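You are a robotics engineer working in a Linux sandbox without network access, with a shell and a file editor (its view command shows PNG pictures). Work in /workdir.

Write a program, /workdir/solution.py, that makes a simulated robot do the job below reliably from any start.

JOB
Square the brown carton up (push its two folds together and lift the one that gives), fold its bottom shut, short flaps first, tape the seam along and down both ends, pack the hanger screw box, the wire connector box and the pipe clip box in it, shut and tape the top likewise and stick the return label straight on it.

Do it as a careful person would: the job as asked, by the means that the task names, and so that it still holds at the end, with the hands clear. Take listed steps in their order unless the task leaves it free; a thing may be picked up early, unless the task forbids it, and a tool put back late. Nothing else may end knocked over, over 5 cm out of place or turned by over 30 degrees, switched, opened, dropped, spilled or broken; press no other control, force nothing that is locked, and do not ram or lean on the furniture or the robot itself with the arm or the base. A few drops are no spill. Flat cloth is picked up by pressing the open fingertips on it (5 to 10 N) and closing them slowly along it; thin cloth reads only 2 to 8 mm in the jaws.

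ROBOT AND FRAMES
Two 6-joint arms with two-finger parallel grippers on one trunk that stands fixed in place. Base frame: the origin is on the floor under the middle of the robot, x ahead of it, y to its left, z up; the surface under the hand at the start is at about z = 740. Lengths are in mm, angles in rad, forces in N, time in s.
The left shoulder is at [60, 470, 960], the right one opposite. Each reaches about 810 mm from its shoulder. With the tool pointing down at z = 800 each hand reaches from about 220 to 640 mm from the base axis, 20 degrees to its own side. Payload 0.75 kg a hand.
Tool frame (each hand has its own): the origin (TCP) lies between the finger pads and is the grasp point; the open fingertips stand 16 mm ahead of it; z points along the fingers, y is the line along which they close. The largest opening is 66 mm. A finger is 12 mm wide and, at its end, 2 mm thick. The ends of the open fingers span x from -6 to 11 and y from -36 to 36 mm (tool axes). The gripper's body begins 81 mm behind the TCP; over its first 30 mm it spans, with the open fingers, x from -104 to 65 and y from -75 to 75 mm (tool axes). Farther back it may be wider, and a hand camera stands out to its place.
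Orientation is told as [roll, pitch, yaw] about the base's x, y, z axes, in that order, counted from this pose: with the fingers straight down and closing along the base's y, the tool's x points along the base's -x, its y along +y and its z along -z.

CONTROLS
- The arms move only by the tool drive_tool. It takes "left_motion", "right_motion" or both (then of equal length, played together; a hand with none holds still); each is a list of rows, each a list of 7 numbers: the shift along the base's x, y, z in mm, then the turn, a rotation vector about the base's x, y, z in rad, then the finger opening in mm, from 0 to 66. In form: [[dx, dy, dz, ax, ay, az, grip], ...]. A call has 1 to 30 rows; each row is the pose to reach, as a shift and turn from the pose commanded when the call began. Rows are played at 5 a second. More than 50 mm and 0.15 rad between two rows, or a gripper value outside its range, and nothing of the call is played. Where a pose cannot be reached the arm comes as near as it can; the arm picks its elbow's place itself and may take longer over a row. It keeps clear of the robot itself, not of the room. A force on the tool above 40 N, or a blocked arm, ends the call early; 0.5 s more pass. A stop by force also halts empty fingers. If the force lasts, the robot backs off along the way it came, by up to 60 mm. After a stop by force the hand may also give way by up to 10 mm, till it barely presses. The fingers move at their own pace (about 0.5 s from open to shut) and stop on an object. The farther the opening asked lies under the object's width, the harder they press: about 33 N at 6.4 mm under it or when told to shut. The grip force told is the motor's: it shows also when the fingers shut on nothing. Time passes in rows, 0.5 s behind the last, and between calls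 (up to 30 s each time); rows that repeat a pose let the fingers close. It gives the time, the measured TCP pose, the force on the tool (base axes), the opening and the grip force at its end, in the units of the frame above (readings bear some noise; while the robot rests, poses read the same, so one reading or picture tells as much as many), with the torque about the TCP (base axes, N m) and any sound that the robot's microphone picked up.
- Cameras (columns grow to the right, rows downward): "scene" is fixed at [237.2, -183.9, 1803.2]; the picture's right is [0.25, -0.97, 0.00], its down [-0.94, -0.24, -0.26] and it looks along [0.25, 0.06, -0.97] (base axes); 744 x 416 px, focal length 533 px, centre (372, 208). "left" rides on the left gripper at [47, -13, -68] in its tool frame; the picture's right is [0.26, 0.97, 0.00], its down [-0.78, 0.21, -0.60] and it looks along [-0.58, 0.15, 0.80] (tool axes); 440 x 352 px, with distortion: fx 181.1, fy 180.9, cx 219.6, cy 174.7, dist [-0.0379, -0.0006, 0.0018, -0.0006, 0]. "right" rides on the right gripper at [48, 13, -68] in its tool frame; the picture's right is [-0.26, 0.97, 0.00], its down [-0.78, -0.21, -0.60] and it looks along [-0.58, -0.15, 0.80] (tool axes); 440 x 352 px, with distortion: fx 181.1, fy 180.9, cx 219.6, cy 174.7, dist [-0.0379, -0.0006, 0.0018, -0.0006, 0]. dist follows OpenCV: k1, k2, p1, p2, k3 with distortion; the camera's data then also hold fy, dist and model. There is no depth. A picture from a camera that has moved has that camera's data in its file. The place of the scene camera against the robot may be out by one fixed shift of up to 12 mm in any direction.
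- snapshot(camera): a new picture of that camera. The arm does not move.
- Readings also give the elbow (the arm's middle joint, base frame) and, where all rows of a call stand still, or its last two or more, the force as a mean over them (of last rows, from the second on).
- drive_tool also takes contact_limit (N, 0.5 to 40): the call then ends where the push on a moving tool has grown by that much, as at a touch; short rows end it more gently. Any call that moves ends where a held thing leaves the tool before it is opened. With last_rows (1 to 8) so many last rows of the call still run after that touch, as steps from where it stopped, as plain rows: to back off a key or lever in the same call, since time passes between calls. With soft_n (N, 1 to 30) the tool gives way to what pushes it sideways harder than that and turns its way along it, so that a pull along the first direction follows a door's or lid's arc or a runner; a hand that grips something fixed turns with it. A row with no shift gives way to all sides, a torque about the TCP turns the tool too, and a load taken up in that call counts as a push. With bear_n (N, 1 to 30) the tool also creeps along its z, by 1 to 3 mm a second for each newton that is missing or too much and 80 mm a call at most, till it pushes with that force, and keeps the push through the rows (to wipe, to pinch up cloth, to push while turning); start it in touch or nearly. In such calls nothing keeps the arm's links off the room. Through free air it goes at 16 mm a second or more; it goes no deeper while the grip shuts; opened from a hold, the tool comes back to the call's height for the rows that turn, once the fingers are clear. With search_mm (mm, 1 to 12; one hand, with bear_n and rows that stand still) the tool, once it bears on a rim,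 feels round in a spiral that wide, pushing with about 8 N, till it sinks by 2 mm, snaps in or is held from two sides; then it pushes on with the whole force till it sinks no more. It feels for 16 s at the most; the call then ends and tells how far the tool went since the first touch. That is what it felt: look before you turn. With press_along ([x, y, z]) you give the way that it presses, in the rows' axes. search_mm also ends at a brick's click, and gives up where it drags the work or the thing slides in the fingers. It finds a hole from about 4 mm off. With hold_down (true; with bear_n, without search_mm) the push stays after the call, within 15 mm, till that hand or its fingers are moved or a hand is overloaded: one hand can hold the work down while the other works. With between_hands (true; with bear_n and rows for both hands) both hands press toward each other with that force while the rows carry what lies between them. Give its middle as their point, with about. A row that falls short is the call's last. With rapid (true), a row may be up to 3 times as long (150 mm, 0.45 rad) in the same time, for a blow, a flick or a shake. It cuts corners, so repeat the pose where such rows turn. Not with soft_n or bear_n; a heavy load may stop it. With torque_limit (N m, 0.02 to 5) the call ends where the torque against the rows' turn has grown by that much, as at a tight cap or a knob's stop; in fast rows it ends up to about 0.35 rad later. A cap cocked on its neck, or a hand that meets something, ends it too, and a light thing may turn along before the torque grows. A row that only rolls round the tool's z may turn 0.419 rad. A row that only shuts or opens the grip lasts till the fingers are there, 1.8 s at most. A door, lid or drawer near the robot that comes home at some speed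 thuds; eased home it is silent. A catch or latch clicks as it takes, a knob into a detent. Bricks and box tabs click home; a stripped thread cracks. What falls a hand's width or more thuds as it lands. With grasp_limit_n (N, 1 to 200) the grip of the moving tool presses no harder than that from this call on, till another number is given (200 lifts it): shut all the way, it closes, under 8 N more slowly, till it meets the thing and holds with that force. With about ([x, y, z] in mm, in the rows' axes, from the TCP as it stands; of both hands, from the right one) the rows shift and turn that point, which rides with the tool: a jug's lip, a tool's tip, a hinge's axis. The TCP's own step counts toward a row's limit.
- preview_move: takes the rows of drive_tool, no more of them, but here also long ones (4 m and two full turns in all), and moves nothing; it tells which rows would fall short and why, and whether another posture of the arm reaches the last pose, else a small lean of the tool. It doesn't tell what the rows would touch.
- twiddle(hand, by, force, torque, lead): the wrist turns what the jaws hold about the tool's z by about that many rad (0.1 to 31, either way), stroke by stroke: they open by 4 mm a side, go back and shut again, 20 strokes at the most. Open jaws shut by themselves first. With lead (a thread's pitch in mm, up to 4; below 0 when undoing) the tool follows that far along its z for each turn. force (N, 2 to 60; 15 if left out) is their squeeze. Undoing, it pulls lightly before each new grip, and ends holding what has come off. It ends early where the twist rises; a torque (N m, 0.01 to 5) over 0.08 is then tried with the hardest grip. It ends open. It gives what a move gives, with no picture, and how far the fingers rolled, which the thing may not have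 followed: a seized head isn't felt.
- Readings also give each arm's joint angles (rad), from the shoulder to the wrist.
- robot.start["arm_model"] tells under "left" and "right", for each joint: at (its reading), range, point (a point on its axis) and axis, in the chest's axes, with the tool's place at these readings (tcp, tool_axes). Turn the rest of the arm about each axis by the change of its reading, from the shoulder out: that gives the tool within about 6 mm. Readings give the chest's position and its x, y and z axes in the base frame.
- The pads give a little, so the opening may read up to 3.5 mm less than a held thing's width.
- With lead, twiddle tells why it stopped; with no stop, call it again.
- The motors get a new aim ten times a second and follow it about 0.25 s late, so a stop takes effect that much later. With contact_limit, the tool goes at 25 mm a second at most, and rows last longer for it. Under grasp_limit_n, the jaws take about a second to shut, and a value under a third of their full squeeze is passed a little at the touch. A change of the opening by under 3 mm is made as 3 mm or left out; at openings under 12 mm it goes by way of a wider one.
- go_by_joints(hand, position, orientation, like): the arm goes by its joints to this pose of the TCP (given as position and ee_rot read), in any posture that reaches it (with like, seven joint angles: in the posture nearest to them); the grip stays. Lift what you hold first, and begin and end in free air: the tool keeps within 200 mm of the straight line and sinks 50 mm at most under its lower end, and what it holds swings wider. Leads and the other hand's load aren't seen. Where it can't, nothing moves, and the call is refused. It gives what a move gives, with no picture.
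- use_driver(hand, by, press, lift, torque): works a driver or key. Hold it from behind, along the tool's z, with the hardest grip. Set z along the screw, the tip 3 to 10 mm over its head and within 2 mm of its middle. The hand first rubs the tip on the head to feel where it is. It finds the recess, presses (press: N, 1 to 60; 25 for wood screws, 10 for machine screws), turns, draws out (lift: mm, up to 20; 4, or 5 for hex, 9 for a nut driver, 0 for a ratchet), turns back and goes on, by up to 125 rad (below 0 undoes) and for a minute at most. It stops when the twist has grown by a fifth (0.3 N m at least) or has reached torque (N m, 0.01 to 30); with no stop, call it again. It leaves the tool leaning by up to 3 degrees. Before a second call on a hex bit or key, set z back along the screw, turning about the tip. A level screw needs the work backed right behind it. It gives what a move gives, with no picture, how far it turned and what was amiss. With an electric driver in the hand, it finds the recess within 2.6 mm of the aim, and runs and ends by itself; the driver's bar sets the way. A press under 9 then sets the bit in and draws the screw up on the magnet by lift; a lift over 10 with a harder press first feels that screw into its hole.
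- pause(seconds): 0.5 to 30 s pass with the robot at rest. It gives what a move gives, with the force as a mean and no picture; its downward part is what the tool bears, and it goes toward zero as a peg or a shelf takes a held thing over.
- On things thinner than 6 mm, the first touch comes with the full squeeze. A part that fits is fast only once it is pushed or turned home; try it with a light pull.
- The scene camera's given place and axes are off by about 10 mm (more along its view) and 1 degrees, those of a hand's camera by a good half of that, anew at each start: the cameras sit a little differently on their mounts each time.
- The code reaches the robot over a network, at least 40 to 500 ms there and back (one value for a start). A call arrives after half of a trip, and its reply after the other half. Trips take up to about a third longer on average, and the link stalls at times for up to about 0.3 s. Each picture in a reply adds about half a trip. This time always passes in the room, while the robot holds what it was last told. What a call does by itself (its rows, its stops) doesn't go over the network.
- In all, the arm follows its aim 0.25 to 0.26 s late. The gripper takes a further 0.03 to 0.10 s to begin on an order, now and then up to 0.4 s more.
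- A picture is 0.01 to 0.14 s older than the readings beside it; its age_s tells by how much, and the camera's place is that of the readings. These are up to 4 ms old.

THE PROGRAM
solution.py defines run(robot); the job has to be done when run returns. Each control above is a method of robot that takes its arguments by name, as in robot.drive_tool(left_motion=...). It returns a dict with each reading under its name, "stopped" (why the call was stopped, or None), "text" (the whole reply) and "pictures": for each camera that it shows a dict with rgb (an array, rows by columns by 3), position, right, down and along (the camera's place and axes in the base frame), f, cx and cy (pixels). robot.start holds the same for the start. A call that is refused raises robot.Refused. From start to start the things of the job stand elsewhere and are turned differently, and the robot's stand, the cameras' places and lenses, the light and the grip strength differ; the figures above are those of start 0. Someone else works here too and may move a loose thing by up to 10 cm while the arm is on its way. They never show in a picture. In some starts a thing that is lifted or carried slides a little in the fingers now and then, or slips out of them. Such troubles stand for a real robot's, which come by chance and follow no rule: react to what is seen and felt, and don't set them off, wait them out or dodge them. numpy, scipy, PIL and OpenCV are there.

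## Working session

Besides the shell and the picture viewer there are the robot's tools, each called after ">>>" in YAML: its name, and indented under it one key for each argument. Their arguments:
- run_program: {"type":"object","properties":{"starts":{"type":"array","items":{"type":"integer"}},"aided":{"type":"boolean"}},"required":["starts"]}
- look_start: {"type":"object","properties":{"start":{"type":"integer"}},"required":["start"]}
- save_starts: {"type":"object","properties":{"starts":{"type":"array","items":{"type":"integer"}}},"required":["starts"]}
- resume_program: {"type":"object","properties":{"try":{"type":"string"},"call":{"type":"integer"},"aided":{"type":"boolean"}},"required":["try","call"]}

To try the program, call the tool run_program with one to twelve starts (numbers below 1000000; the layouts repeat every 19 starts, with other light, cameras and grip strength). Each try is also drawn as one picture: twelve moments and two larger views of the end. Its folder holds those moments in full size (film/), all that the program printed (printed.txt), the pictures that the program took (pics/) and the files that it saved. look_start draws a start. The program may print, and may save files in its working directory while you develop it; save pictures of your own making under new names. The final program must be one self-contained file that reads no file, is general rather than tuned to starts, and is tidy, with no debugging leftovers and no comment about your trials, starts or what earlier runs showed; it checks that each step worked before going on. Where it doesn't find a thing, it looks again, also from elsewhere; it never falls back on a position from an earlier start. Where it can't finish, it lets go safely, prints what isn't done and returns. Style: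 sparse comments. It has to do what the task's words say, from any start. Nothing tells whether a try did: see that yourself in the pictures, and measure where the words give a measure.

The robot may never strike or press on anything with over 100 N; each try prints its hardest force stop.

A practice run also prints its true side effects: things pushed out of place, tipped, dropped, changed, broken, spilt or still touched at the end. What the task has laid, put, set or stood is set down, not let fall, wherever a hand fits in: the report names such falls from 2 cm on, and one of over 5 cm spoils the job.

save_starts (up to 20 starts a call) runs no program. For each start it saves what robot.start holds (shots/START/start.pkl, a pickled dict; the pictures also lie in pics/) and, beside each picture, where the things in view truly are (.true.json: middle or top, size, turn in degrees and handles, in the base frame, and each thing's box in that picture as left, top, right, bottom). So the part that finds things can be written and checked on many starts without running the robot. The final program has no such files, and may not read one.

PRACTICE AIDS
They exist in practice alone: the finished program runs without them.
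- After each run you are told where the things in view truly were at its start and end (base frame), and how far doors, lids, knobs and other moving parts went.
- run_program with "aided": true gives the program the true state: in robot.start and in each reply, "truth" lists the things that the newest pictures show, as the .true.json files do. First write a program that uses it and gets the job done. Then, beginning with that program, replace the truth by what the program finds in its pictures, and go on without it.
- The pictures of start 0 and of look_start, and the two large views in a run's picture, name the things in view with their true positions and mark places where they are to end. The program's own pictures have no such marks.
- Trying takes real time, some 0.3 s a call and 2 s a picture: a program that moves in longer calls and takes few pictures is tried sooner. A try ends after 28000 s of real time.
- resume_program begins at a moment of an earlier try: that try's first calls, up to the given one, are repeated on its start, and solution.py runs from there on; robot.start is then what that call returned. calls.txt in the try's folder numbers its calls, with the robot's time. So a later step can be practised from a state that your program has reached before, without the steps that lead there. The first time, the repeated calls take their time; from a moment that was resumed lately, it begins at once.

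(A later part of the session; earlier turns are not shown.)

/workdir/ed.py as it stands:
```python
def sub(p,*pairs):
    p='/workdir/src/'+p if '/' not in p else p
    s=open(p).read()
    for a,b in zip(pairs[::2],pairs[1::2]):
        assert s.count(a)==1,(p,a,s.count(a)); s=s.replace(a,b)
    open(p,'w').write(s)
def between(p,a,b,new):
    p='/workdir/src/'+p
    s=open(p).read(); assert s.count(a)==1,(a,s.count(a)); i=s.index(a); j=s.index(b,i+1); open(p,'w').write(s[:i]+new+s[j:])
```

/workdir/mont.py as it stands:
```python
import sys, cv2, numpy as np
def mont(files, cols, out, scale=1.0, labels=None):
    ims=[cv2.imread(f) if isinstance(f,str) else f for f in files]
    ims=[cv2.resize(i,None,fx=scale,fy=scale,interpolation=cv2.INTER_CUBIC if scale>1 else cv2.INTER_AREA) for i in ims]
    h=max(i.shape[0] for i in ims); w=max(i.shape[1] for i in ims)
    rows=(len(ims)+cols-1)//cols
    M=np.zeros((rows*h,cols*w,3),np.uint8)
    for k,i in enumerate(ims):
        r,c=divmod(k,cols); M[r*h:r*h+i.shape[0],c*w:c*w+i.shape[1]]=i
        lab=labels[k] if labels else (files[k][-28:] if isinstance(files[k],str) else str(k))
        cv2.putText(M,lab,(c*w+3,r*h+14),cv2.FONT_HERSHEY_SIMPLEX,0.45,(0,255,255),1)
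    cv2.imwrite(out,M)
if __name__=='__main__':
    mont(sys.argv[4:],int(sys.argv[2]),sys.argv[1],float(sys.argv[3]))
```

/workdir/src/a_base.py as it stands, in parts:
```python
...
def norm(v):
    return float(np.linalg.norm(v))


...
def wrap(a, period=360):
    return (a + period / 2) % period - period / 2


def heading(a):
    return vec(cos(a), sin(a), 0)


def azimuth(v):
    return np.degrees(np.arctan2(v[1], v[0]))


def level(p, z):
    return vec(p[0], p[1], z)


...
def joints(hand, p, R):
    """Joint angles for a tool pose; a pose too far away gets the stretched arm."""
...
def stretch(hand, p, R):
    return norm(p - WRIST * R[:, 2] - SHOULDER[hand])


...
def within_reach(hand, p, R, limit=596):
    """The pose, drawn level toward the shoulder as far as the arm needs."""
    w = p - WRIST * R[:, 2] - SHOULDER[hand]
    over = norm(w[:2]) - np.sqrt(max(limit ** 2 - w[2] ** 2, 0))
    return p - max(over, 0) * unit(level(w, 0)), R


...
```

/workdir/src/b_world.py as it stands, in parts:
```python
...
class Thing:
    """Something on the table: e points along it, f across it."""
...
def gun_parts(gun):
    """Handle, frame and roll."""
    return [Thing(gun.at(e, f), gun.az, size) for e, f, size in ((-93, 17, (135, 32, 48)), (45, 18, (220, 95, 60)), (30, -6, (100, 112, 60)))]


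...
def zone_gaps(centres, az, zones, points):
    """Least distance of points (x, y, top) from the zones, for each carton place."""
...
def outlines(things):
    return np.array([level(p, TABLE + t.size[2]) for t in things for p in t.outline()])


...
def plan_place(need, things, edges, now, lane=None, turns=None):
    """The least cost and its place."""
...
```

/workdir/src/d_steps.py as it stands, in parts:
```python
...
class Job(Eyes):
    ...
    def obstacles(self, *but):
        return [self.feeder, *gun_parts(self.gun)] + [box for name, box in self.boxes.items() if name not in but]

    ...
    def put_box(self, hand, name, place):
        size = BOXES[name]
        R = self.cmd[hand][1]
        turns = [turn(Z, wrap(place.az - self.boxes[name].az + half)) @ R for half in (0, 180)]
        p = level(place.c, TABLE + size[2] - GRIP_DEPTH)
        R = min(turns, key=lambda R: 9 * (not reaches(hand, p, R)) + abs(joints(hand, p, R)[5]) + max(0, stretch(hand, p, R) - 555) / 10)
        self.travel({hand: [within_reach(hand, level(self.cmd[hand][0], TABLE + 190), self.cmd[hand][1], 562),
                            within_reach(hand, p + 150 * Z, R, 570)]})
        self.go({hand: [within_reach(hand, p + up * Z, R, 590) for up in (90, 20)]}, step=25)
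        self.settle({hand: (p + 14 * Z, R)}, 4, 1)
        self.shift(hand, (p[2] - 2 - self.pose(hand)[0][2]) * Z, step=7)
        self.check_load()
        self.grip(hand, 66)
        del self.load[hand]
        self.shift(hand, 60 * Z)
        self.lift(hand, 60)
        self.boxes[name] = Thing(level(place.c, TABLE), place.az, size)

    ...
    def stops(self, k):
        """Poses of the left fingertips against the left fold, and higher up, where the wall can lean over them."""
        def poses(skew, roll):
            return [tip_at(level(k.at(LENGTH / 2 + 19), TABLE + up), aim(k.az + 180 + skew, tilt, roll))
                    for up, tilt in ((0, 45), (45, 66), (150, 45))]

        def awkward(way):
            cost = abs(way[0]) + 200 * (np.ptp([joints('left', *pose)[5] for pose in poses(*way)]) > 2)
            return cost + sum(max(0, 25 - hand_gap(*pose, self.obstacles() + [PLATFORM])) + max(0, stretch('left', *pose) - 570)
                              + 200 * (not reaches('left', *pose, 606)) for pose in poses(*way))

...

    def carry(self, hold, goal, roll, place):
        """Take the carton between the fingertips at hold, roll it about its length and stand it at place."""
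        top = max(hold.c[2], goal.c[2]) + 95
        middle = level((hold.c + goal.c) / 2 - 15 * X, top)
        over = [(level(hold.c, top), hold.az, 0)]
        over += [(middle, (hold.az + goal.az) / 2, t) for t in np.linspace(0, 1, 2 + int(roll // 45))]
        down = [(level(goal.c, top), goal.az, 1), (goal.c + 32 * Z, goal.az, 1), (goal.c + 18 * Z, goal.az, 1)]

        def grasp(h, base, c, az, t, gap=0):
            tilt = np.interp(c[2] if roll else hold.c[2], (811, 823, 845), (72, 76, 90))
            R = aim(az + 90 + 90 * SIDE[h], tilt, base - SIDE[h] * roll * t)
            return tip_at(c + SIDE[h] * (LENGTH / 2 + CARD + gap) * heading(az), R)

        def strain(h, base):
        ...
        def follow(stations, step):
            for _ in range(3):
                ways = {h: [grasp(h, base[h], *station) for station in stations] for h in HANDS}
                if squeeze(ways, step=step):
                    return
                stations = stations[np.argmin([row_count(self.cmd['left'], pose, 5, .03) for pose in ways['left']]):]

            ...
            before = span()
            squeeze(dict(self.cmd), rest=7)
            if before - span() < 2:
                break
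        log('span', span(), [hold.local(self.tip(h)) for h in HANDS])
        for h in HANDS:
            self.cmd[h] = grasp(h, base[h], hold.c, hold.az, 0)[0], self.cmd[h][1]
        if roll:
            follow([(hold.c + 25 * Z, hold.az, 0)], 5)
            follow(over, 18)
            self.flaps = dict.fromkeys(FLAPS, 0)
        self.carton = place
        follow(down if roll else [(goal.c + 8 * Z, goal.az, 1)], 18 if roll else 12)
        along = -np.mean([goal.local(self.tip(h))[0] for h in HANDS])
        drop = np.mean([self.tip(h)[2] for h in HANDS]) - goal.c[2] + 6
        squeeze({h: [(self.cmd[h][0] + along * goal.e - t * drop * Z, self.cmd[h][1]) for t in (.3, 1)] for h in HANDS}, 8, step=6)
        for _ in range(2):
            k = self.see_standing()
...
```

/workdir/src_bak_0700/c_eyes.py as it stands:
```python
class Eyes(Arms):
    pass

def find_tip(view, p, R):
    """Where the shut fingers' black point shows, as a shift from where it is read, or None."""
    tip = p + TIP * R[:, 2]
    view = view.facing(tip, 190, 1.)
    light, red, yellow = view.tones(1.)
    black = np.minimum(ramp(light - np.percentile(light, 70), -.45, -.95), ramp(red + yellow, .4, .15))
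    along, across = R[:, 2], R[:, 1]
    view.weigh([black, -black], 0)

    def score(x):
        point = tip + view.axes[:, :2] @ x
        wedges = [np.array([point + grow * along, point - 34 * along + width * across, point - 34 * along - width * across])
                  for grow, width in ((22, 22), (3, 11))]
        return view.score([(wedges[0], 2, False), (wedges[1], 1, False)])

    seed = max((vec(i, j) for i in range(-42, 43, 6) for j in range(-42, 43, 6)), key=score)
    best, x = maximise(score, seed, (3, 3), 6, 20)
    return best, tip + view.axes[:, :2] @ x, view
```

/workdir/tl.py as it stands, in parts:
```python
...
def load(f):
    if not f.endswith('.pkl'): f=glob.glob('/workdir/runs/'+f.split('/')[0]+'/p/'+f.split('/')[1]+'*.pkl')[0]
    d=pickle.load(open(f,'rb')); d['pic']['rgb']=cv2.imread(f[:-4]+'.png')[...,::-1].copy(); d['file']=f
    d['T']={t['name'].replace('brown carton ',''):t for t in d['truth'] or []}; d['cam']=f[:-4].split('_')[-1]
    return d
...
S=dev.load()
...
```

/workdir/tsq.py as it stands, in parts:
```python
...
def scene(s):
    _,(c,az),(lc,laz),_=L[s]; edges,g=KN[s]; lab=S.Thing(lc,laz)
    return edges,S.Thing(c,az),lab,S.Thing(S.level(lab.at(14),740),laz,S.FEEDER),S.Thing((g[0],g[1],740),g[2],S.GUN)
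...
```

```bash
cd /workdir; cat tbp.py; for s in 19 20 21 22 23 24 25 26 27 28; do grep -B1 -m1 "^span" runs/120_start$s/log.txt | head -1 | cut -c1-30; done; sed -n 1,161p src/c_eyes.py
```

```text
from tsq import *
S.I=lambda v:'('+','.join('%.0f'%x for x in v)+')'
for s in range(19):
    edges,k,lab,feeder,gun=scene(s); j=S.Job.__new__(S.Job); j.edges,j.feeder,j.gun,j.boxes=edges,feeder,gun,{}
    if s in(6,14,16): j.gun=S.Thing(gun.c-90*S.Y,gun.az)
    txt=f'{s} {S.I([*k.c[:2],k.az])}'
    for a in range(5):
        m=j.better_place(k,80*(1+a))
        if not m: break
        k=m[0]; txt+=f' -{m[1]}> {S.I([*k.c[:2],k.az])}'
    lo,hi=j.stops(k); print(txt,'%.0f'%S.place_costs(S.STAGES['square'],j.obstacles(),edges,k,S.level(k.c,0)[None],k.az)[0],'skew %.0f'%S.wrap(S.azimuth(lo[1][:,2])-k.az-180),[round(S.stretch('left',*p)) for p in(lo,hi)],[round(S.hand_gap(*p,j.obstacles()+[S.PLATFORM])) for p in(lo,hi)],np.array([S.joints("left",*p)[3:] for p in(lo,hi)]).ravel())
#138 L(388,-98,847) lag(-11,7,
#141 L(355,44,847) lag(-6,8,6)
#164 L(381,-55,846) lag(-14,6,
#144 L(373,-140,846) lag(-11,1
#159 L(351,-140,846) lag(-11,1
#126 L(351,2,845) lag(-6,9,8) 
#186 L(330,-202,847) lag(-13,8
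#195 L(346,-208,848) lag(-19,9
#191 L(385,-152,846) lag(-16,1
#126 L(342,-93,847) lag(-10,7,
# ---------------------------------------------------------------- looking

# Fingertip places of both hands, then azimuth, tilt and roll, for the pictures that calibrate the cameras.
LOOKS = (((340, 60, 1030), (340, -640, 1025), 0, 12, 0), ((450, 250, 870), (450, -400, 870), 20, 10, 0),
         ((400, 110, 900), (400, -200, 900), 90, 0, 0), ((400, 90, 880), (400, -190, 880), 90, 45, 0),
         ((330, 0, 1000), (330, -200, 1000), 90, 60, 180))


class Eyes(Arms):
    """Finds the things and keeps track of them."""

    def __init__(self, robot):
        super().__init__(robot)
        self.camera = None
        self.boxes, self.flaps, self.wall_angle = {}, dict.fromkeys(FLAPS, 0), 2

    def view(self, camera):
        view = View.of(self.call('snapshot', camera=camera)['pictures'][camera])
        if self.camera is None:
            return view
        if camera == 'scene':
            return view.moved(self.camera[:3], self.camera[3:])
        return view.carried(self.reading(camera), self.pose(camera), self.errors[camera][6:])

    def calibrate(self):
        self.jaws.update(left=66, right=66)
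        self.home()
        scene, shots = self.view('scene'), {h: [(self.view(h), self.reading(h))] for h in HANDS}
        for *tips, az, tilt, roll in LOOKS:
            self.travel({h: tip_at(vec(*tip), aim(-SIDE[h] * az, tilt, SIDE[h] * roll)) for h, tip in zip(HANDS, tips)})
            for h in HANDS:
                shots[h].append((self.view(h), self.reading(h)))
        self.home()
        x, y, az, _ = find_flat(scene, scene.blank())[1]
        points, flat = ground(), Thing(Thing((x, y, TABLE), az).at(-83), az, (408, 274, 9))
        points[..., 2] += 9 * (flat.distance(points) == 0)
        self.camera, self.errors = calibrate(scene, shots, points)
        self.cmd = {h: self.as_true(h, self.cmd[h]) for h in HANDS}

    def survey(self):
        if self.camera is None:
            self.calibrate()
        scene = self.view('scene')
        self.edges = find_edges(scene)
        fit, (x, y, az, _) = find_flat(scene, scene.blank())
        if fit < LEAST_FIT:
            raise Failed('the carton is not to be seen')
        self.carton, self.empty = Thing((x, y, TABLE + CARD), az), scene.blank()
        self.remember(scene, lying_faces(scene, x, y, az, 2), True)
        self.see_label()
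        self.see_boxes(*BOXES)
        self.see_gun()
        self.home()

    def remember(self, scene, faces, first=False):
        """Keep a picture of the table without the carton; later, only lit wood is added to it."""
        old, new = self.empty.tones(1.), scene.tones(1.)
        better = bare_wood(new) & (~bare_wood(old) | (new[0] > old[0] + .06))
        take = (cv2.dilate(scene.paint(faces), disc(5)) == 0) & (better | first)
        self.empty.rgb[take] = scene.rgb[take]

    def on_table(self, p):
        return (p[..., 0] > self.edges[0] - 15) & (p[..., 0] < FAR_LIMIT) & (p[..., 1] < self.edges[1] + 20)

    def look_down(self, spot):
        """A picture of a spot on the table from the nearer hand, which then leaves again."""
        hand, tilt = HANDS[int(spot[1] < -60)], np.interp(spot[0], (380, 620), (0, 25))
        self.jaws[hand] = 66
        self.travel({hand: (level(spot - (20 + 5 * tilt) * X, 1040), aim(0, tilt))})
        view = self.view(hand)
        self.home(hand)
        return view

    def see_label(self):
        for spot in None, (570, 40), (570, -100):
            self.label = find_label(self.look_down(vec(*spot, TABLE)) if spot else self.view('scene'), self.on_table)
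            if self.label:
                self.feeder = Thing(level(self.label.at(14), TABLE), self.label.az, FEEDER)
                return self.label
        raise Failed('the label is not to be seen')

    def box_in(self, view, name, centre, span, others):
        return find_box(view, name, centre, span,
                        lambda p: self.on_table(p) & np.all([t.distance(p) > 12 for t in (self.feeder, *others)], 0))

    def see_boxes(self, *names):
        """Look over the whole table; where glare washes a colour out, a hand looks again from close by."""
        found, view, tried = dict.fromkeys(names, (0, None)), self.view('scene'), []
        sweep = [vec(x, y, TABLE) for x in (320, 500) for y in (-130, 90, 310)]
        while view:
            for name in sorted(names, key=TINTS.get):
                others = [box for other, (share, box) in found.items() if other != name and share > SURE_BOX]
                others += [box for other, box in self.boxes.items() if other not in names]
                if found[name][0] <= SURE_BOX:
                    found[name] = max(found[name], self.box_in(view, name, vec(450, 80, TABLE), 860, others), key=lambda fit: fit[0])
            unsure = [box.c for share, box in found.values() if share <= SURE_BOX and box]
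            spots = [p for p in unsure + sweep if all(norm(p - q) > 70 for q in tried)]
            tried += spots[:1]
            view = spots and min(share for share, _ in found.values()) <= SURE_BOX and self.look_down(spots[0])
        for name, (share, box) in found.items():
            if share < LEAST_BOX:
                raise Failed(f'the {name} is not to be seen')
            self.boxes[name] = box

    def see_box(self, hand, name):
        others = [box for other, box in self.boxes.items() if other != name]
        share, box = self.box_in(self.view(hand), name, self.boxes[name].c, 400, others)
        there = share > (LEAST_BOX if norm(box.c - self.boxes[name].c) < 20 else SURE_BOX)
        if there:
            self.boxes[name] = box
        else:
            self.shift(hand, 100 * Z)
            self.home(hand)
            self.see_boxes(*self.boxes)
        return there

    def see_gun(self):
        self.jaws['right'] = 66
        for y in -640, -500, -780:
            self.travel({'right': (vec(340, y, 1040), aim(0, 12))})
            gun = find_gun(self.view('right'))
            if gun:
                self.gun = gun
                return gun
        raise Failed('the tape gun is not to be seen')

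    def see_held_gun(self, hand, *cameras):
        held = fit_hanging([self.view(camera) for camera in cameras], hand, self.pose(hand), self.held)
        if held is not None:
            self.held = held
        origin, axes = hanging_gun(hand, (0 * Z, np.eye(3)), *self.held)
        self.nose = origin + axes @ ROLLER_AT

    def see_lying(self, wide=True):
        scene, k = self.view('scene'), self.carton
        fit, x = fit_lying(scene, self.empty, vec(*k.c[:2], k.az, self.wall_angle), wide)
        if fit < LEAST_FIT * (1 if wide else .3):
            raise Failed('the carton is not where it lay')
        self.carton, self.wall_angle = Thing((x[0], x[1], TABLE + CARD), x[2]), max(x[3], 0)
        if wide:
            self.remember(scene, lying_faces(scene, *x))
        return self.carton

    def see_standing(self, *free):
        scene, k = self.view('scene'), self.carton
        fit, x = fit_standing(scene, self.empty, k.c[2], vec(*k.c[:2], k.az, 0, *self.flaps.values()), free)
        if fit < LEAST_FIT:
            raise Failed('the carton is not where it stood')
        self.carton = Thing((x[0], x[1], k.c[2]), x[2])
        self.flaps.update({flap: angle for flap, angle in zip(FLAPS, x[4:]) if flap in free})
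        self.remember(scene, standing_faces(scene, k.c[2], *x))
        return self.carton

    def bare_halves(self):
        """The hands whose half of the seam, or whose end, lacks tape."""
        k, scene = self.see_standing(), self.view('scene')
        self.jaws.update(left=66, right=66)
        self.travel({h: (k.at(SIDE[h] * 215, 0, 105), aim(k.az + 90 + 90 * SIDE[h], 38)) for h in HANDS})
        bare = [h for h in HANDS if not taped([scene, self.view(h)], k, SIDE[h])]
        self.home()
        return bare
```

View /workdir/runs/120_start27/film.png

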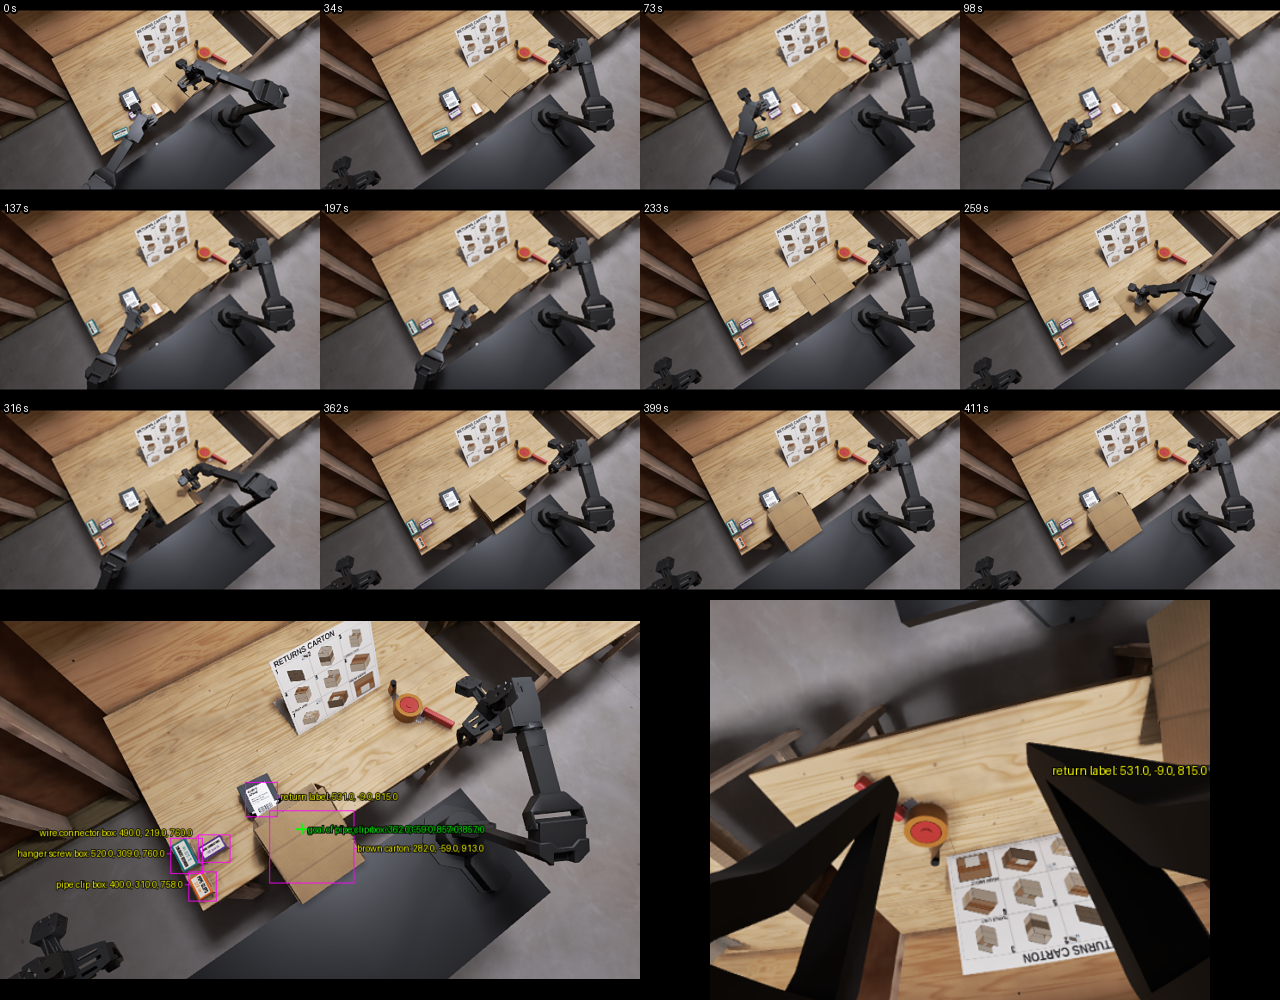

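```bash
cd /workdir; ls runs/120_start27/p | grep png | tail -14 | tr '\n' ' '; cat t2.py | head -30
```

```text
0137_scene.png 0139_scene.png 0143_scene.png 0145_scene.png 0149_scene.png 0151_scene.png 0155_scene.png 0159_scene.png 0185_scene.png 0200_scene.png 0211_scene.png 0216_scene.png 0221_scene.png 0226_scene.png from tl import *
import sys
out=[];lab=[]
for a in sys.argv[1:]:
    d=load(a); v=cview(d); out.append(v.rgb[...,::-1]); lab.append(a)
mont(out,2,'v/a.png',1,lab)
```

```bash
cd /workdir; cat tsq.py | head -30; cat > tmarg.py <<'EOF'
from tsq import *
I=lambda v:'('+','.join('%.0f'%x for x in v)+')'
for s in range(19):
    edges,k,lab,feeder,gun=scene(s); things=[feeder,*S.gun_parts(gun)]
    txt=f'{s} edges {I(edges)} feeder {I([*feeder.c[:2],feeder.az])}'
    for st in 'bottom','top':
        c,p=S.plan_place(S.STAGES[st],things,edges,k)
        txt+=f' | {I([*p.c[:2],p.az])} c{c:.0f} m{p.c[0]-edges[0]:.0f} gap{S.zone_gaps(p.c[None],p.az,[S.FOOT],S.outlines(things))[0]:.0f}'
    print(txt)
EOF
python3 tmarg.py; grep edges runs/120_start27/log.txt
```

```text
from tl import *
import re
S.log=lambda *a:0
L=pickle.load(open('v/layouts.pkl','rb'))
KN={0:((288,352),(538,-698,10)),1:((276,452),(551,-558,1)),2:((232,446),(511,-623,21)),3:((280,302),(532,-780,21)),4:((280,236),(507,-781,2)),5:((328,450),(544,-597,11)),6:((184,306),(443,-677,14)),7:((226,252),(520,-765,17)),8:((326,354),(533,-716,24)),13:((278,402),(528,-693,4)),14:((274,400),(477,-650,-1)),16:((234,354),(462,-689,12)),17:((286,356),(510,-690,12)),
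9:((290,430),(500,-620,10)),10:((286,334),(512,-640,27)),11:((342,432),(540,-621,-8)),12:((284,356),(493,-696,10)),15:((274,400),(544,-638,27)),18:((328,450),(544,-597,11))}
def scene(s):
    _,(c,az),(lc,laz),_=L[s]; edges,g=KN[s]; lab=S.Thing(lc,laz)
    return edges,S.Thing(c,az),lab,S.Thing(S.level(lab.at(14),740),laz,S.FEEDER),S.Thing((g[0],g[1],740),g[2],S.GUN)
if __name__=='__main__':
  for s in range(19):
    edges,k,lab,feeder,gun=scene(s); txt=''
    for st in 'square','bottom','top':
        need=S.STAGES[st]; c,p=S.plan_place(need,[feeder,*S.gun_parts(gun)],edges,k)
        gaps=[S.zone_gaps(p.c[None],p.az,need['free'],S.outlines(t))[0] for t in ([feeder],S.gun_parts(gun))]
        reach=[max(S.norm(S.level(p.at(e,f),z)-S.SHOULDER[h]) for e,f,z in need[h]) for h in S.HANDS]
        txt+=f' | {c:5.0f} ({p.c[0]:.0f},{p.c[1]:.0f},{p.az}) g{gaps[0]:.0f},{gaps[1]:.0f} r{reach[0]:.0f},{reach[1]:.0f}'
    aside=S.Thing(gun.c-90*S.Y,gun.az); c,p=S.plan_place(S.STAGES['square'],[feeder,*S.gun_parts(aside)],edges,k); txt=txt[:43]+f' ASIDE {c:.0f} ({p.c[0]:.0f},{p.c[1]:.0f},{p.az}) gunY-leftedge {gun.c[1]-edges[1]:.0f}'
    print(s,edges[0],k.c[:2].astype(int),round(k.az),txt)
0 edges (288,352) feeder (643,-75,-17) | (400,-60,90) c0 m112 gap67 | (395,10,90) c0 m107 gap72
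1 edges (276,452) feeder (629,92,14) | (395,-60,90) c0 m119 gap62 | (390,0,90) c0 m114 gap64
2 edges (232,446) feeder (593,42,-36) | (370,-60,90) c3 m138 gap40 | (370,0,95) c10 m138 gap43
3 edges (280,302) feeder (629,-62,-4) | (395,-60,90) c0 m115 gap68 | (390,0,90) c0 m110 gap73
4 edges (280,236) feeder (601,-32,9) | (390,-60,90) c0 m110 gap40 | (380,-20,90) c175 m100 gap50
5 edges (328,450) feeder (634,80,0) | (425,-40,90) c93 m97 gap46 | (415,10,90) c271 m87 gap56
6 edges (184,306) feeder (538,-123,28) | (360,40,80) c169 m176 gap21 | (350,50,95) c145 m166 gap26
7 edges (226,252) feeder (571,-152,-17) | (355,-60,90) c6 m129 gap40 | (355,-20,95) c20 m129 gap36
8 edges (326,354) feeder (545,-10,-6) | (365,-60,90) c3303 m39 gap12 | (365,0,90) c3349 m39 gap12
9 edges (290,430) feeder (573,75,2) | (390,-80,90) c125 m100 gap22 | (385,0,90) c129 m95 gap23
10 edges (286,334) feeder (589,22,-20) | (385,-60,90) c99 m99 gap26 | (385,0,90) c72 m99 gap26
11 edges (342,432) feeder (665,77,-17) | (430,-40,90) c333 m88 gap59 | (420,10,90) c615 m78 gap69
12 edges (284,356) feeder (584,-20,0) | (390,-60,90) c21 m106 gap32 | (385,0,90) c13 m101 gap36
13 edges (278,402) feeder (618,25,24) | (395,-60,90) c0 m117 gap43 | (390,0,90) c0 m112 gap48
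14 edges (274,400) feeder (521,5,31) | (355,-150,90) c1140 m81 gap13 | (335,-40,95) c3105 m61 gap8
15 edges (274,400) feeder (654,-67,-22) | (395,-60,90) c0 m121 gap80 | (390,0,90) c0 m116 gap85
16 edges (234,354) feeder (534,-20,0) | (345,-60,90) c81 m111 gap26 | (350,-20,95) c189 m116 gap16
17 edges (286,356) feeder (584,-20,0) | (390,-60,90) c28 m104 gap32 | (390,0,90) c19 m104 gap32
18 edges (328,450) feeder (634,80,0) | (425,-40,90) c93 m97 gap46 | (415,10,90) c271 m87 gap56
  edges (326,352) carton (445,-307,744) 101 label (526,-6,815) -7 gun (530,-716,740) 24 ['(374,170)', '(441,18)', '(384,-128)']
```

```bash
cd /workdir; python3 t2.py 120_start27/0200 120_start27/0211 120_start27/0216 120_start27/0185; python3 - <<'EOF'
from tl import *
d=load('120_start27/0211')
for t in d['truth']:
    if 'carton' in t['name']: print({k:v for k,v in t.items() if k in('name','centre','top','tilt','yaw','now','pivot','axis')})
EOF
```

```text
{'name': 'brown carton', 'centre': [353.0, -58.0, 949.0], 'yaw': -87.0, 'tilt': 150}
{'name': 'brown carton left wall', 'centre': [391.0, 60.0, 871.0], 'axis': [0.86, 0.05, 0.5], 'pivot': [434.0, 56.0, 798.0], 'now': 87.7}
{'name': 'brown carton right top flap', 'centre': [325.0, -187.0, 832.0], 'axis': [0.5, -0.04, -0.86], 'pivot': [362.0, -185.0, 853.0], 'now': 0.1}
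{'name': 'brown carton left bottom flap', 'centre': [469.0, 65.0, 917.0], 'axis': [0.5, -0.04, -0.86], 'pivot': [432.0, 63.0, 895.0], 'now': 0.0}
{'name': 'brown carton left top flap', 'centre': [314.0, 56.0, 826.0], 'axis': [-0.5, 0.04, 0.86], 'pivot': [351.0, 58.0, 848.0], 'now': -0.1}
{'name': 'brown carton right bottom flap', 'centre': [480.0, -179.0, 922.0], 'axis': [-0.5, 0.04, 0.86], 'pivot': [443.0, -181.0, 901.0], 'now': -0.5}
{'name': 'brown carton back wall', 'centre': [441.0, -64.0, 799.0], 'axis': [0.86, 0.05, 0.5], 'pivot': [445.0, -184.0, 804.0], 'now': 92.3}
{'name': 'brown carton back top flap', 'centre': [358.0, -69.0, 755.0], 'axis': [-0.05, 1.0, -0.02], 'pivot': [397.0, -67.0, 774.0], 'now': 4.8}
{'name': 'brown carton front bottom flap', 'centre': [435.0, -54.0, 995.0], 'axis': [-0.05, 1.0, -0.02], 'pivot': [397.0, -56.0, 975.0], 'now': 1.3}
{'name': 'brown carton front top flap', 'centre': [273.0, -63.0, 901.0], 'axis': [0.05, -1.0, 0.02], 'pivot': [309.0, -61.0, 924.0], 'now': 1.2}
{'name': 'brown carton back bottom flap', 'centre': [522.0, -59.0, 847.0], 'axis': [0.05, -1.0, 0.02], 'pivot': [484.0, -62.0, 825.0], 'now': 0.2}
```

View /workdir/v/a.png

```text
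The path /workdir/v/a.png does not exist. Please provide a valid path.
```

```bash
cd /workdir; ls v | head; cat tl.py; python3 t2.py 120_start27/0200 120_start27/0211 120_start27/0216 120_start27/0185; ls -la v/a.png
```

```text
b.png
c.png
c_0.pkl
c_13.pkl
c_16.pkl
c_2.pkl
c_5.pkl
c_8.pkl
cal_102_start0.pkl
cal_102_start13.pkl
"""Test data loader."""
import cv2,numpy as np,pickle,glob,os,json
from mont import mont
np.set_printoptions(precision=1,suppress=True,linewidth=200)
def load(f):
    if not f.endswith('.pkl'): f=glob.glob('/workdir/runs/'+f.split('/')[0]+'/p/'+f.split('/')[1]+'*.pkl')[0]
    d=pickle.load(open(f,'rb')); d['pic']['rgb']=cv2.imread(f[:-4]+'.png')[...,::-1].copy(); d['file']=f
    d['T']={t['name'].replace('brown carton ',''):t for t in d['truth'] or []}; d['cam']=f[:-4].split('_')[-1]
    return d
def proj(pic,p):
    d=(np.asarray(p,float)-pic['position'])@np.array([pic['right'],pic['down'],pic['along']]).T
    return d[...,:2]/d[...,2:]*pic['f']+(pic['cx'],pic['cy'])
def crop(im,c,r,s):
    cx,cy=int(c[0]),int(c[1]); i=cv2.copyMakeBorder(im,400,400,400,400,0)
    return cv2.resize(i[cy+400-r:cy+400+r,cx+400-r:cx+400+r],None,fx=s,fy=s,interpolation=cv2.INTER_CUBIC)

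if os.path.exists('/workdir/v/a.png'): os.remove('/workdir/v/a.png')
import dev,time
S=dev.load()
def true_standing(d,guess):
    T=d['T']; cs=[]
    for n,t in T.items():
        if n.endswith('flap') and 'axis' in t and abs(t['axis'][2])<.2:
            pv=np.array(t['pivot'],float); a=S.azimuth(t['axis']); long=n.split()[0] in('front','back')
            if long:
                az=S.wrap(a-90,180)+90; f=S.heading(az-90); cs.append((pv-np.sign((pv-guess.c)@f)*87*f,az))
    if not cs: return None,{}
    k=S.Thing(np.mean([c for c,_ in cs],0),np.mean([a for _,a in cs])); ang={}
    up='bottom' if guess.c[2]>850 else 'top'
    for n in ('left','right','front','back'):
        m=f'{n} {up} flap'
        if m in T:
            q=k.local(np.array(T[m]['pivot'])); ang[('left' if q[0]>0 else 'right') if n in('left','right') else ('back' if q[1]>0 else 'front')]=T[m]['now']
    return k,ang
def overlay(v,faces,s=1):
    im=v.rgb[...,::-1].copy(); c=v.paint(faces); im[c>=S.EDGES]=(0,0,255); return im
def grey(a,lo=-1,hi=1): return cv2.applyColorMap(np.clip((a-lo)/(hi-lo)*255,0,255).astype(np.uint8),cv2.COLORMAP_TURBO)
def calib(run):
    r=int(run.split('start')[1].split('/')[0]); return pickle.load(open(f'/workdir/v/c_{r}.pkl','rb')) if os.path.exists(f'/workdir/v/c_{r}.pkl') else (np.zeros(6),{h:np.zeros(12) for h in S.HANDS})
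def cview(d):
    """calibrated view of a saved picture"""
    if 'view' in d: return S.View(d['pic']['rgb'] if 'dist' not in d['pic'] else S.View.of(d['pic']).rgb,*d['view'])
    cam,err=calib(d['file']); v=S.View.of(d['pic']); h=d['cam']
    if h=='scene': return v.moved(cam[:3],cam[3:])
    return v.carried(d['pose'][h],S.offset_pose(h,d['pose'][h],err[h][:6]),err[h][6:])
def top(v,k,z,w,h,g=.5):
    e,f=np.meshgrid(np.arange(-w/2,w/2,g),np.arange(-h/2,h/2,g))
    return v.sample(v.rgb,S.level(k.c,z)+e[...,None]*k.e+f[...,None]*k.f)
-rw-r--r-- 1 agent agent 2076993 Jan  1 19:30 v/a.png
```

View /workdir/v/a.png

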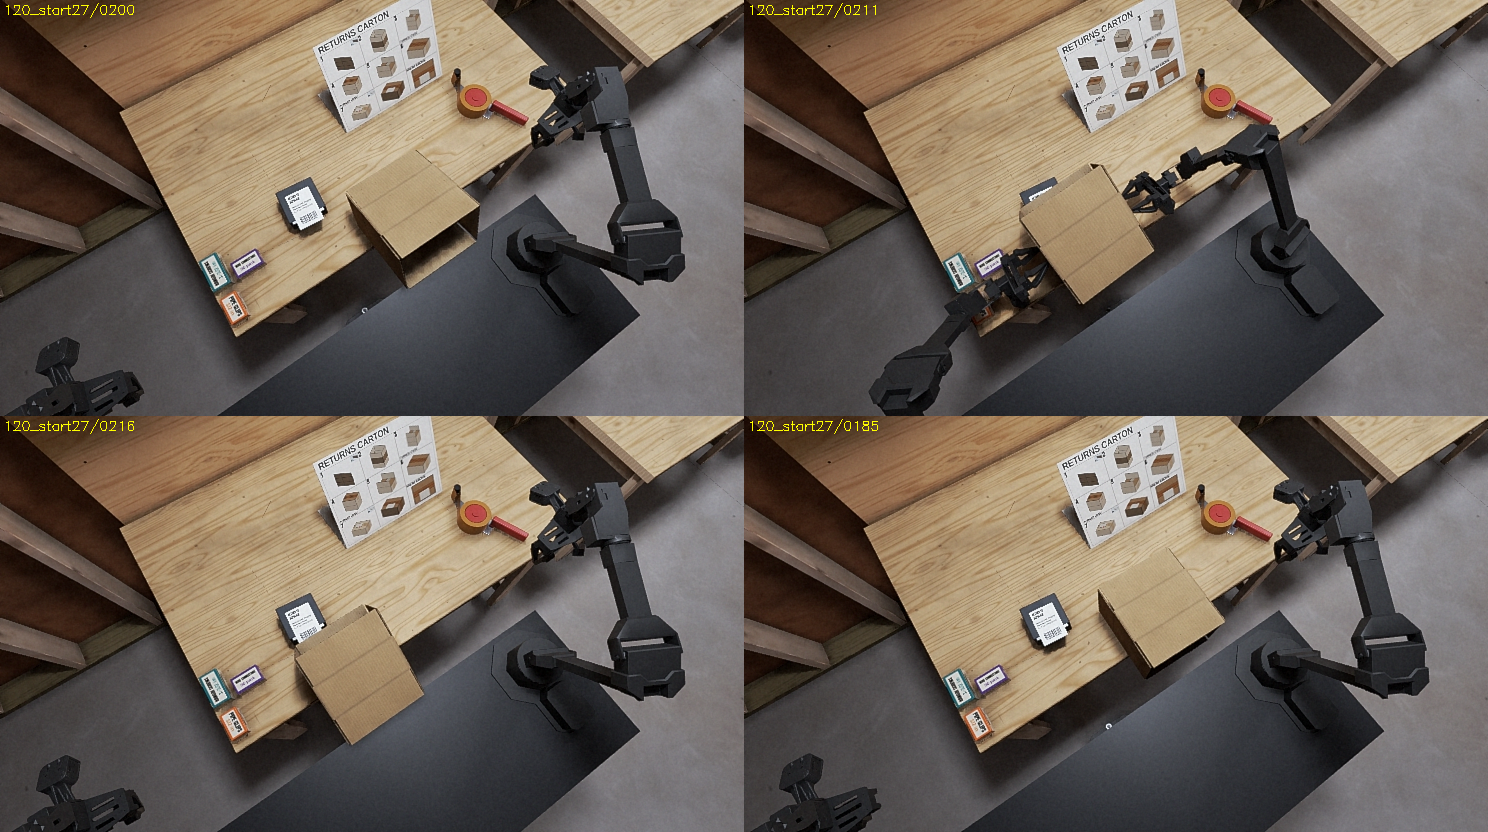

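```bash
cd /workdir; cat > /tmp/e1.py <<'EOF'
from ed import *
sub('d_steps.py',
'''    def carry(self, hold, goal, roll, place):
        """Take the carton between the fingertips at hold, roll it about its length and stand it at place."""
        top = max(hold.c[2], goal.c[2]) + 95
        middle = level((hold.c + goal.c) / 2 - 15 * X, top)
        over = [(level(hold.c, top), hold.az, 0)]
''',
'''    def lifting_spot(self, k):
        """Stretched out, the left arm cannot lift the lying carton: the place to slide it to first."""
        centres = np.array([k.c + d * heading(a) for d in range(0, 140, 10) for a in range(60, 150, 10)])
        zones, points = [(-126, 126, -139, 139, 0), (0, 330, -85, 85, 45)], outlines(self.obstacles())
        gap = np.min([zone_gaps(k.c + t * (centres - k.c), k.az, zones, points) for t in (.5, 1)], 0)
        reach = np.linalg.norm((centres + LENGTH / 2 * k.e - SHOULDER['left'])[:, :2], axis=1)
        cost = (np.maximum(0, reach - 640) + 3 * np.maximum(0, 14 - gap) + .1 * np.linalg.norm(centres - k.c, axis=1)
                + 2 * np.maximum(0, max(ROBOT_FRONT + 135, self.edges[0] + 30) - centres[:, 0]))
        log('lifting', I(k.c), I(centres[cost.argmin()]), reach[cost.argmin()], gap[cost.argmin()])
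        return centres[cost.argmin()]

    def carry(self, hold, goal, roll, place):
        """Take the carton between the fingertips at hold, roll it about its length and stand it at place."""
        top = max(hold.c[2], goal.c[2]) + 95
        spot = self.lifting_spot(hold) if roll == 90 else hold.c
        middle = level((spot + goal.c) / 2 - 15 * X, top)
        over = [(level(spot, top), hold.az, 0)]
''',
'''            follow([(hold.c + 25 * Z, hold.az, 0)], 5)
''',
'''            follow([(spot + 10 * Z, hold.az, 0), (spot + 25 * Z, hold.az, 0)], 6)
''',
'''level(self.cmd[hand][0], TABLE + 190), self.cmd[hand][1], 562),''',
'''level(self.cmd[hand][0], TABLE + 190), self.cmd[hand][1], 525),''',
'''            cost = abs(way[0]) + 200 * (np.ptp([joints('left', *pose)[5] for pose in poses(*way)]) > 2)
''',
'''            rolls = [joints('left', *pose)[5] for pose in poses(*way)]
            cost = abs(way[0]) + 200 * (np.ptp(rolls) > 2) + 200 * max(0, max(np.abs(rolls)) - 2.6)
''')
EOF
PYTHONPATH=. python3 /tmp/e1.py; python3 tbp.py; cat > tls.py <<'EOF'
from tsq import *
S.I=lambda v:'('+','.join('%.0f'%x for x in v)+')'; S.log=print
for s,c,az in (3,(378,-280),97),(4,(360,-280),92),(6,(340,-343),95),(7,(333,-359),94),(8,(365,-284),89),(14,(360,-320),90),(16,(350,-300),90),(0,(400,-235),90):
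    edges,k,lab,feeder,gun=scene(s); j=S.Job.__new__(S.Job); j.edges,j.feeder,j.gun,j.boxes=edges,feeder,gun,{}
    j.lifting_spot(S.Thing((*c,847),az))
EOF
python3 tls.py
```

```text
0 (513,-283,90) --10> (380,-240,90) 0 skew 0 [531, 500] [94, 102] [-1.1  0.5 -0.1 -1.9  0.7  0.7]
1 (456,-157,75) -95> (406,-150,90) --10> (365,-90,90) 0 skew 0 [412, 388] [73, 78] [-1.6  0.6  0.7 -2.   0.9  1.1]
2 (447,-212,85) --10> (355,-200,89) 22 skew 0 [488, 458] [38, 38] [-1.3  0.5  0.2 -2.   0.8  0.9]
3 (561,-323,96) --10> (385,-280,92) 7 skew 0 [560, 527] [74, 77] [-0.9  0.5 -0.4 -1.9  0.6  0.6]
4 (453,-374,87) --10> (355,-300,91) 1 skew 0 [564, 529] [76, 74] [-0.8  0.5 -0.4 -1.9  0.5  0.6]
5 (520,-165,90) --10> (385,-140,90) 1 skew 0 [460, 434] [71, 72] [-1.4  0.5  0.4 -1.9  0.8  1. ]
6 (381,-303,98) --196> (367,-304,90) --10> (330,-340,90) 3135 skew 0 [588, 552] [14, 17] [-0.6  0.6 -0.7 -1.8  0.5  0.5]
7 (491,-387,108) -95> (551,-378,90) --10> (330,-310,90) 534 skew 0 [562, 527] [63, 63] [-0.8  0.5 -0.4 -1.9  0.5  0.7]
8 (449,-309,101) --196> (431,-311,90) --10> (370,-290,90) 61 skew 12 [552, 513] [11, 22] [-0.7  0.3 -0.6 -2.3  0.4  0.9]
9 (461,-229,94) --10> (345,-190,90) 129 skew 0 [471, 440] [51, 52] [-1.4  0.5  0.3 -2.1  0.8  1. ]
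10 (556,-252,85) --10> (385,-240,85) 61 skew 12 [532, 497] [10, 21] [-1.   0.4 -0.2 -2.1  0.6  0.8]
11 (452,-206,97) --10> (410,-120,93) 7 skew 0 [454, 428] [89, 99] [-1.4  0.5  0.5 -2.   0.8  1. ]
12 (537,-283,77) -95> (493,-278,90) --10> (345,-250,90) 58 skew 0 [519, 486] [61, 62] [-1.1  0.4 -0.  -2.   0.7  0.8]
13 (451,-238,95) --10> (375,-230,91) 1 skew 0 [517, 485] [67, 59] [-1.2  0.5  0.  -2.   0.7  0.8]
14 (450,-262,76) -95> (402,-256,90) --10> (360,-290,86) 337 skew 12 [556, 519] [7, 2] [-0.8  0.4 -0.5 -2.1  0.5  0.8]
15 (418,-254,114) --196> (379,-262,90) --10> (380,-220,90) 0 skew 0 [515, 485] [108, 113] [-1.2  0.5  0.1 -1.9  0.7  0.8]
16 (420,-265,90) --10> (350,-300,90) 72 skew 0 [564, 529] [7, 10] [-0.8  0.5 -0.4 -1.9  0.6  0.6]
17 (511,-266,99) --10> (360,-220,95) 72 skew 0 [490, 455] [66, 69] [-1.4  0.4  0.2 -2.2  0.7  1. ]
18 (520,-165,90) --10> (385,-140,90) 1 skew 0 [460, 434] [71, 72] [-1.4  0.5  0.4 -1.9  0.8  1. ]
lifting (378,-280,847) (348,-228,847) 640.2324640042841 65.96183704049434
lifting (360,-280,847) (339,-224,847) 636.3230627426425 51.2486995128329
lifting (340,-343,847) (330,-284,847) 685.249885147555 14.503942817197071
lifting (333,-359,847) (333,-229,847) 636.8737793069337 15.344021708475623
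lifting (365,-284,847) (365,-204,847) 633.4375683385944 13.45382322272036
lifting (360,-320,847) (326,-226,847) 634.3973362295495 0.5694736555166742
lifting (350,-300,847) (336,-221,847) 634.446781253546 16.215379759023364
lifting (400,-235,847) (369,-209,847) 639.1448435322261 33.12713005990042
```

```bash
cd /workdir; cat > /tmp/t.py <<'EOF'
from tsq import *
np.set_printoptions(precision=2)
edges,k,lab,feeder,gun=scene(8); j=S.Job.__new__(S.Job); j.edges,j.feeder,j.gun,j.boxes=edges,S.Thing((540,-8,740),-7,S.FEEDER),gun,{}
k=S.Thing((371,-305,744),92); lo,hi=j.stops(k)
print(S.wrap(S.azimuth(lo[1][:,2])-k.az-180))
a=S.joints('left',*S.HOME['left']); print(a)
for up in 150,100,60,30,0:
    print(up,S.joints('left',*S.within_reach('left',lo[0]+up*S.Z,lo[1])), S.stretch('left',lo[0]+up*S.Z,lo[1]))
print(S.joints('left',*hi))
EOF
PYTHONPATH=. python3 /tmp/t.py; python3 - <<'EOF'
import pickle
d=pickle.load(open('/workdir/shots/0/start.pkl','rb'))
for j in d['arm_model']['left']['joints']: print(j)
EOF
```

```text
Traceback (most recent call last):
  File "/tmp/t.py", line 1, in <module>
    from tsq import *
  File "/workdir/tsq.py", line 1, in <module>
    from tl import *
  File "/workdir/tl.py", line 2, in <module>
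    import cv2,numpy as np,pickle,glob,os,json
ModuleNotFoundError: No module named 'cv2'
Traceback (most recent call last):
  File "<stdin>", line 3, in <module>
KeyError: 'joints'
```

```bash
cd /workdir; cp /tmp/t.py tt.py; python3 tt.py; python3 - <<'EOF'
import pickle
d=pickle.load(open('/workdir/shots/0/start.pkl','rb'))
print(d['arm_model']['left'])
EOF
```

```text
12.0
[ 0.   -0.42  1.89  0.    1.68  0.  ]
150 [-1.07  0.85  0.95 -0.33  0.59  2.03] 563.5067827637154
100 [-1.07  0.92  1.   -0.4   0.49  2.11] 558.3794417334142
60 [-1.07  0.99  1.   -0.46  0.42  2.18] 557.4816286967349
30 [-1.07  1.05  0.99 -0.51  0.38  2.24] 558.6898874798504
0 [-1.07  1.11  0.97 -0.57  0.34  2.3 ] 561.5006806853679
[-1.04  1.01  1.26 -2.37  0.37 -2.19]
{'at': [1.11719, 0.78016, 0.0, 0.33894, 0.00035, 2.02842, 1.11143], 'range': [[-3.05433, 3.05433], [-1.81514, 1.22173], [0.0, 0.0], [0.03491, 3.10669], [-3.05433, 3.05433], [-1.8326, 2.19911], [-3.05433, 3.05433]], 'point': [[60.0, 470.0, -48.0], [60.0, 470.0, 0.0], [60.0, 470.0, 0.0], [171.0, 242.3, 171.4], [249.9, 80.5, 258.7], [289.3, -0.3, 302.3], [289.0, 0.2, 197.6]], 'axis': [[0.0, 0.0, -1.0], [0.8989, 0.4382, 0.0], [0.0, 0.0, 0.0], [0.8989, 0.4382, 0.0], [-0.3943, 0.8087, -0.4365], [0.8989, 0.4381, -0.0003], [0.0029, -0.0052, 1.0]], 'slides': [False, False, False, False, False, False, False], 'tcp': [288.8, 0.7, 102.6], 'tool_axes': [[-1.0, 0.0052, 0.0021], [0.0052, 1.0, 0.0052], [-0.0021, 0.0052, -1.0]]}
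```

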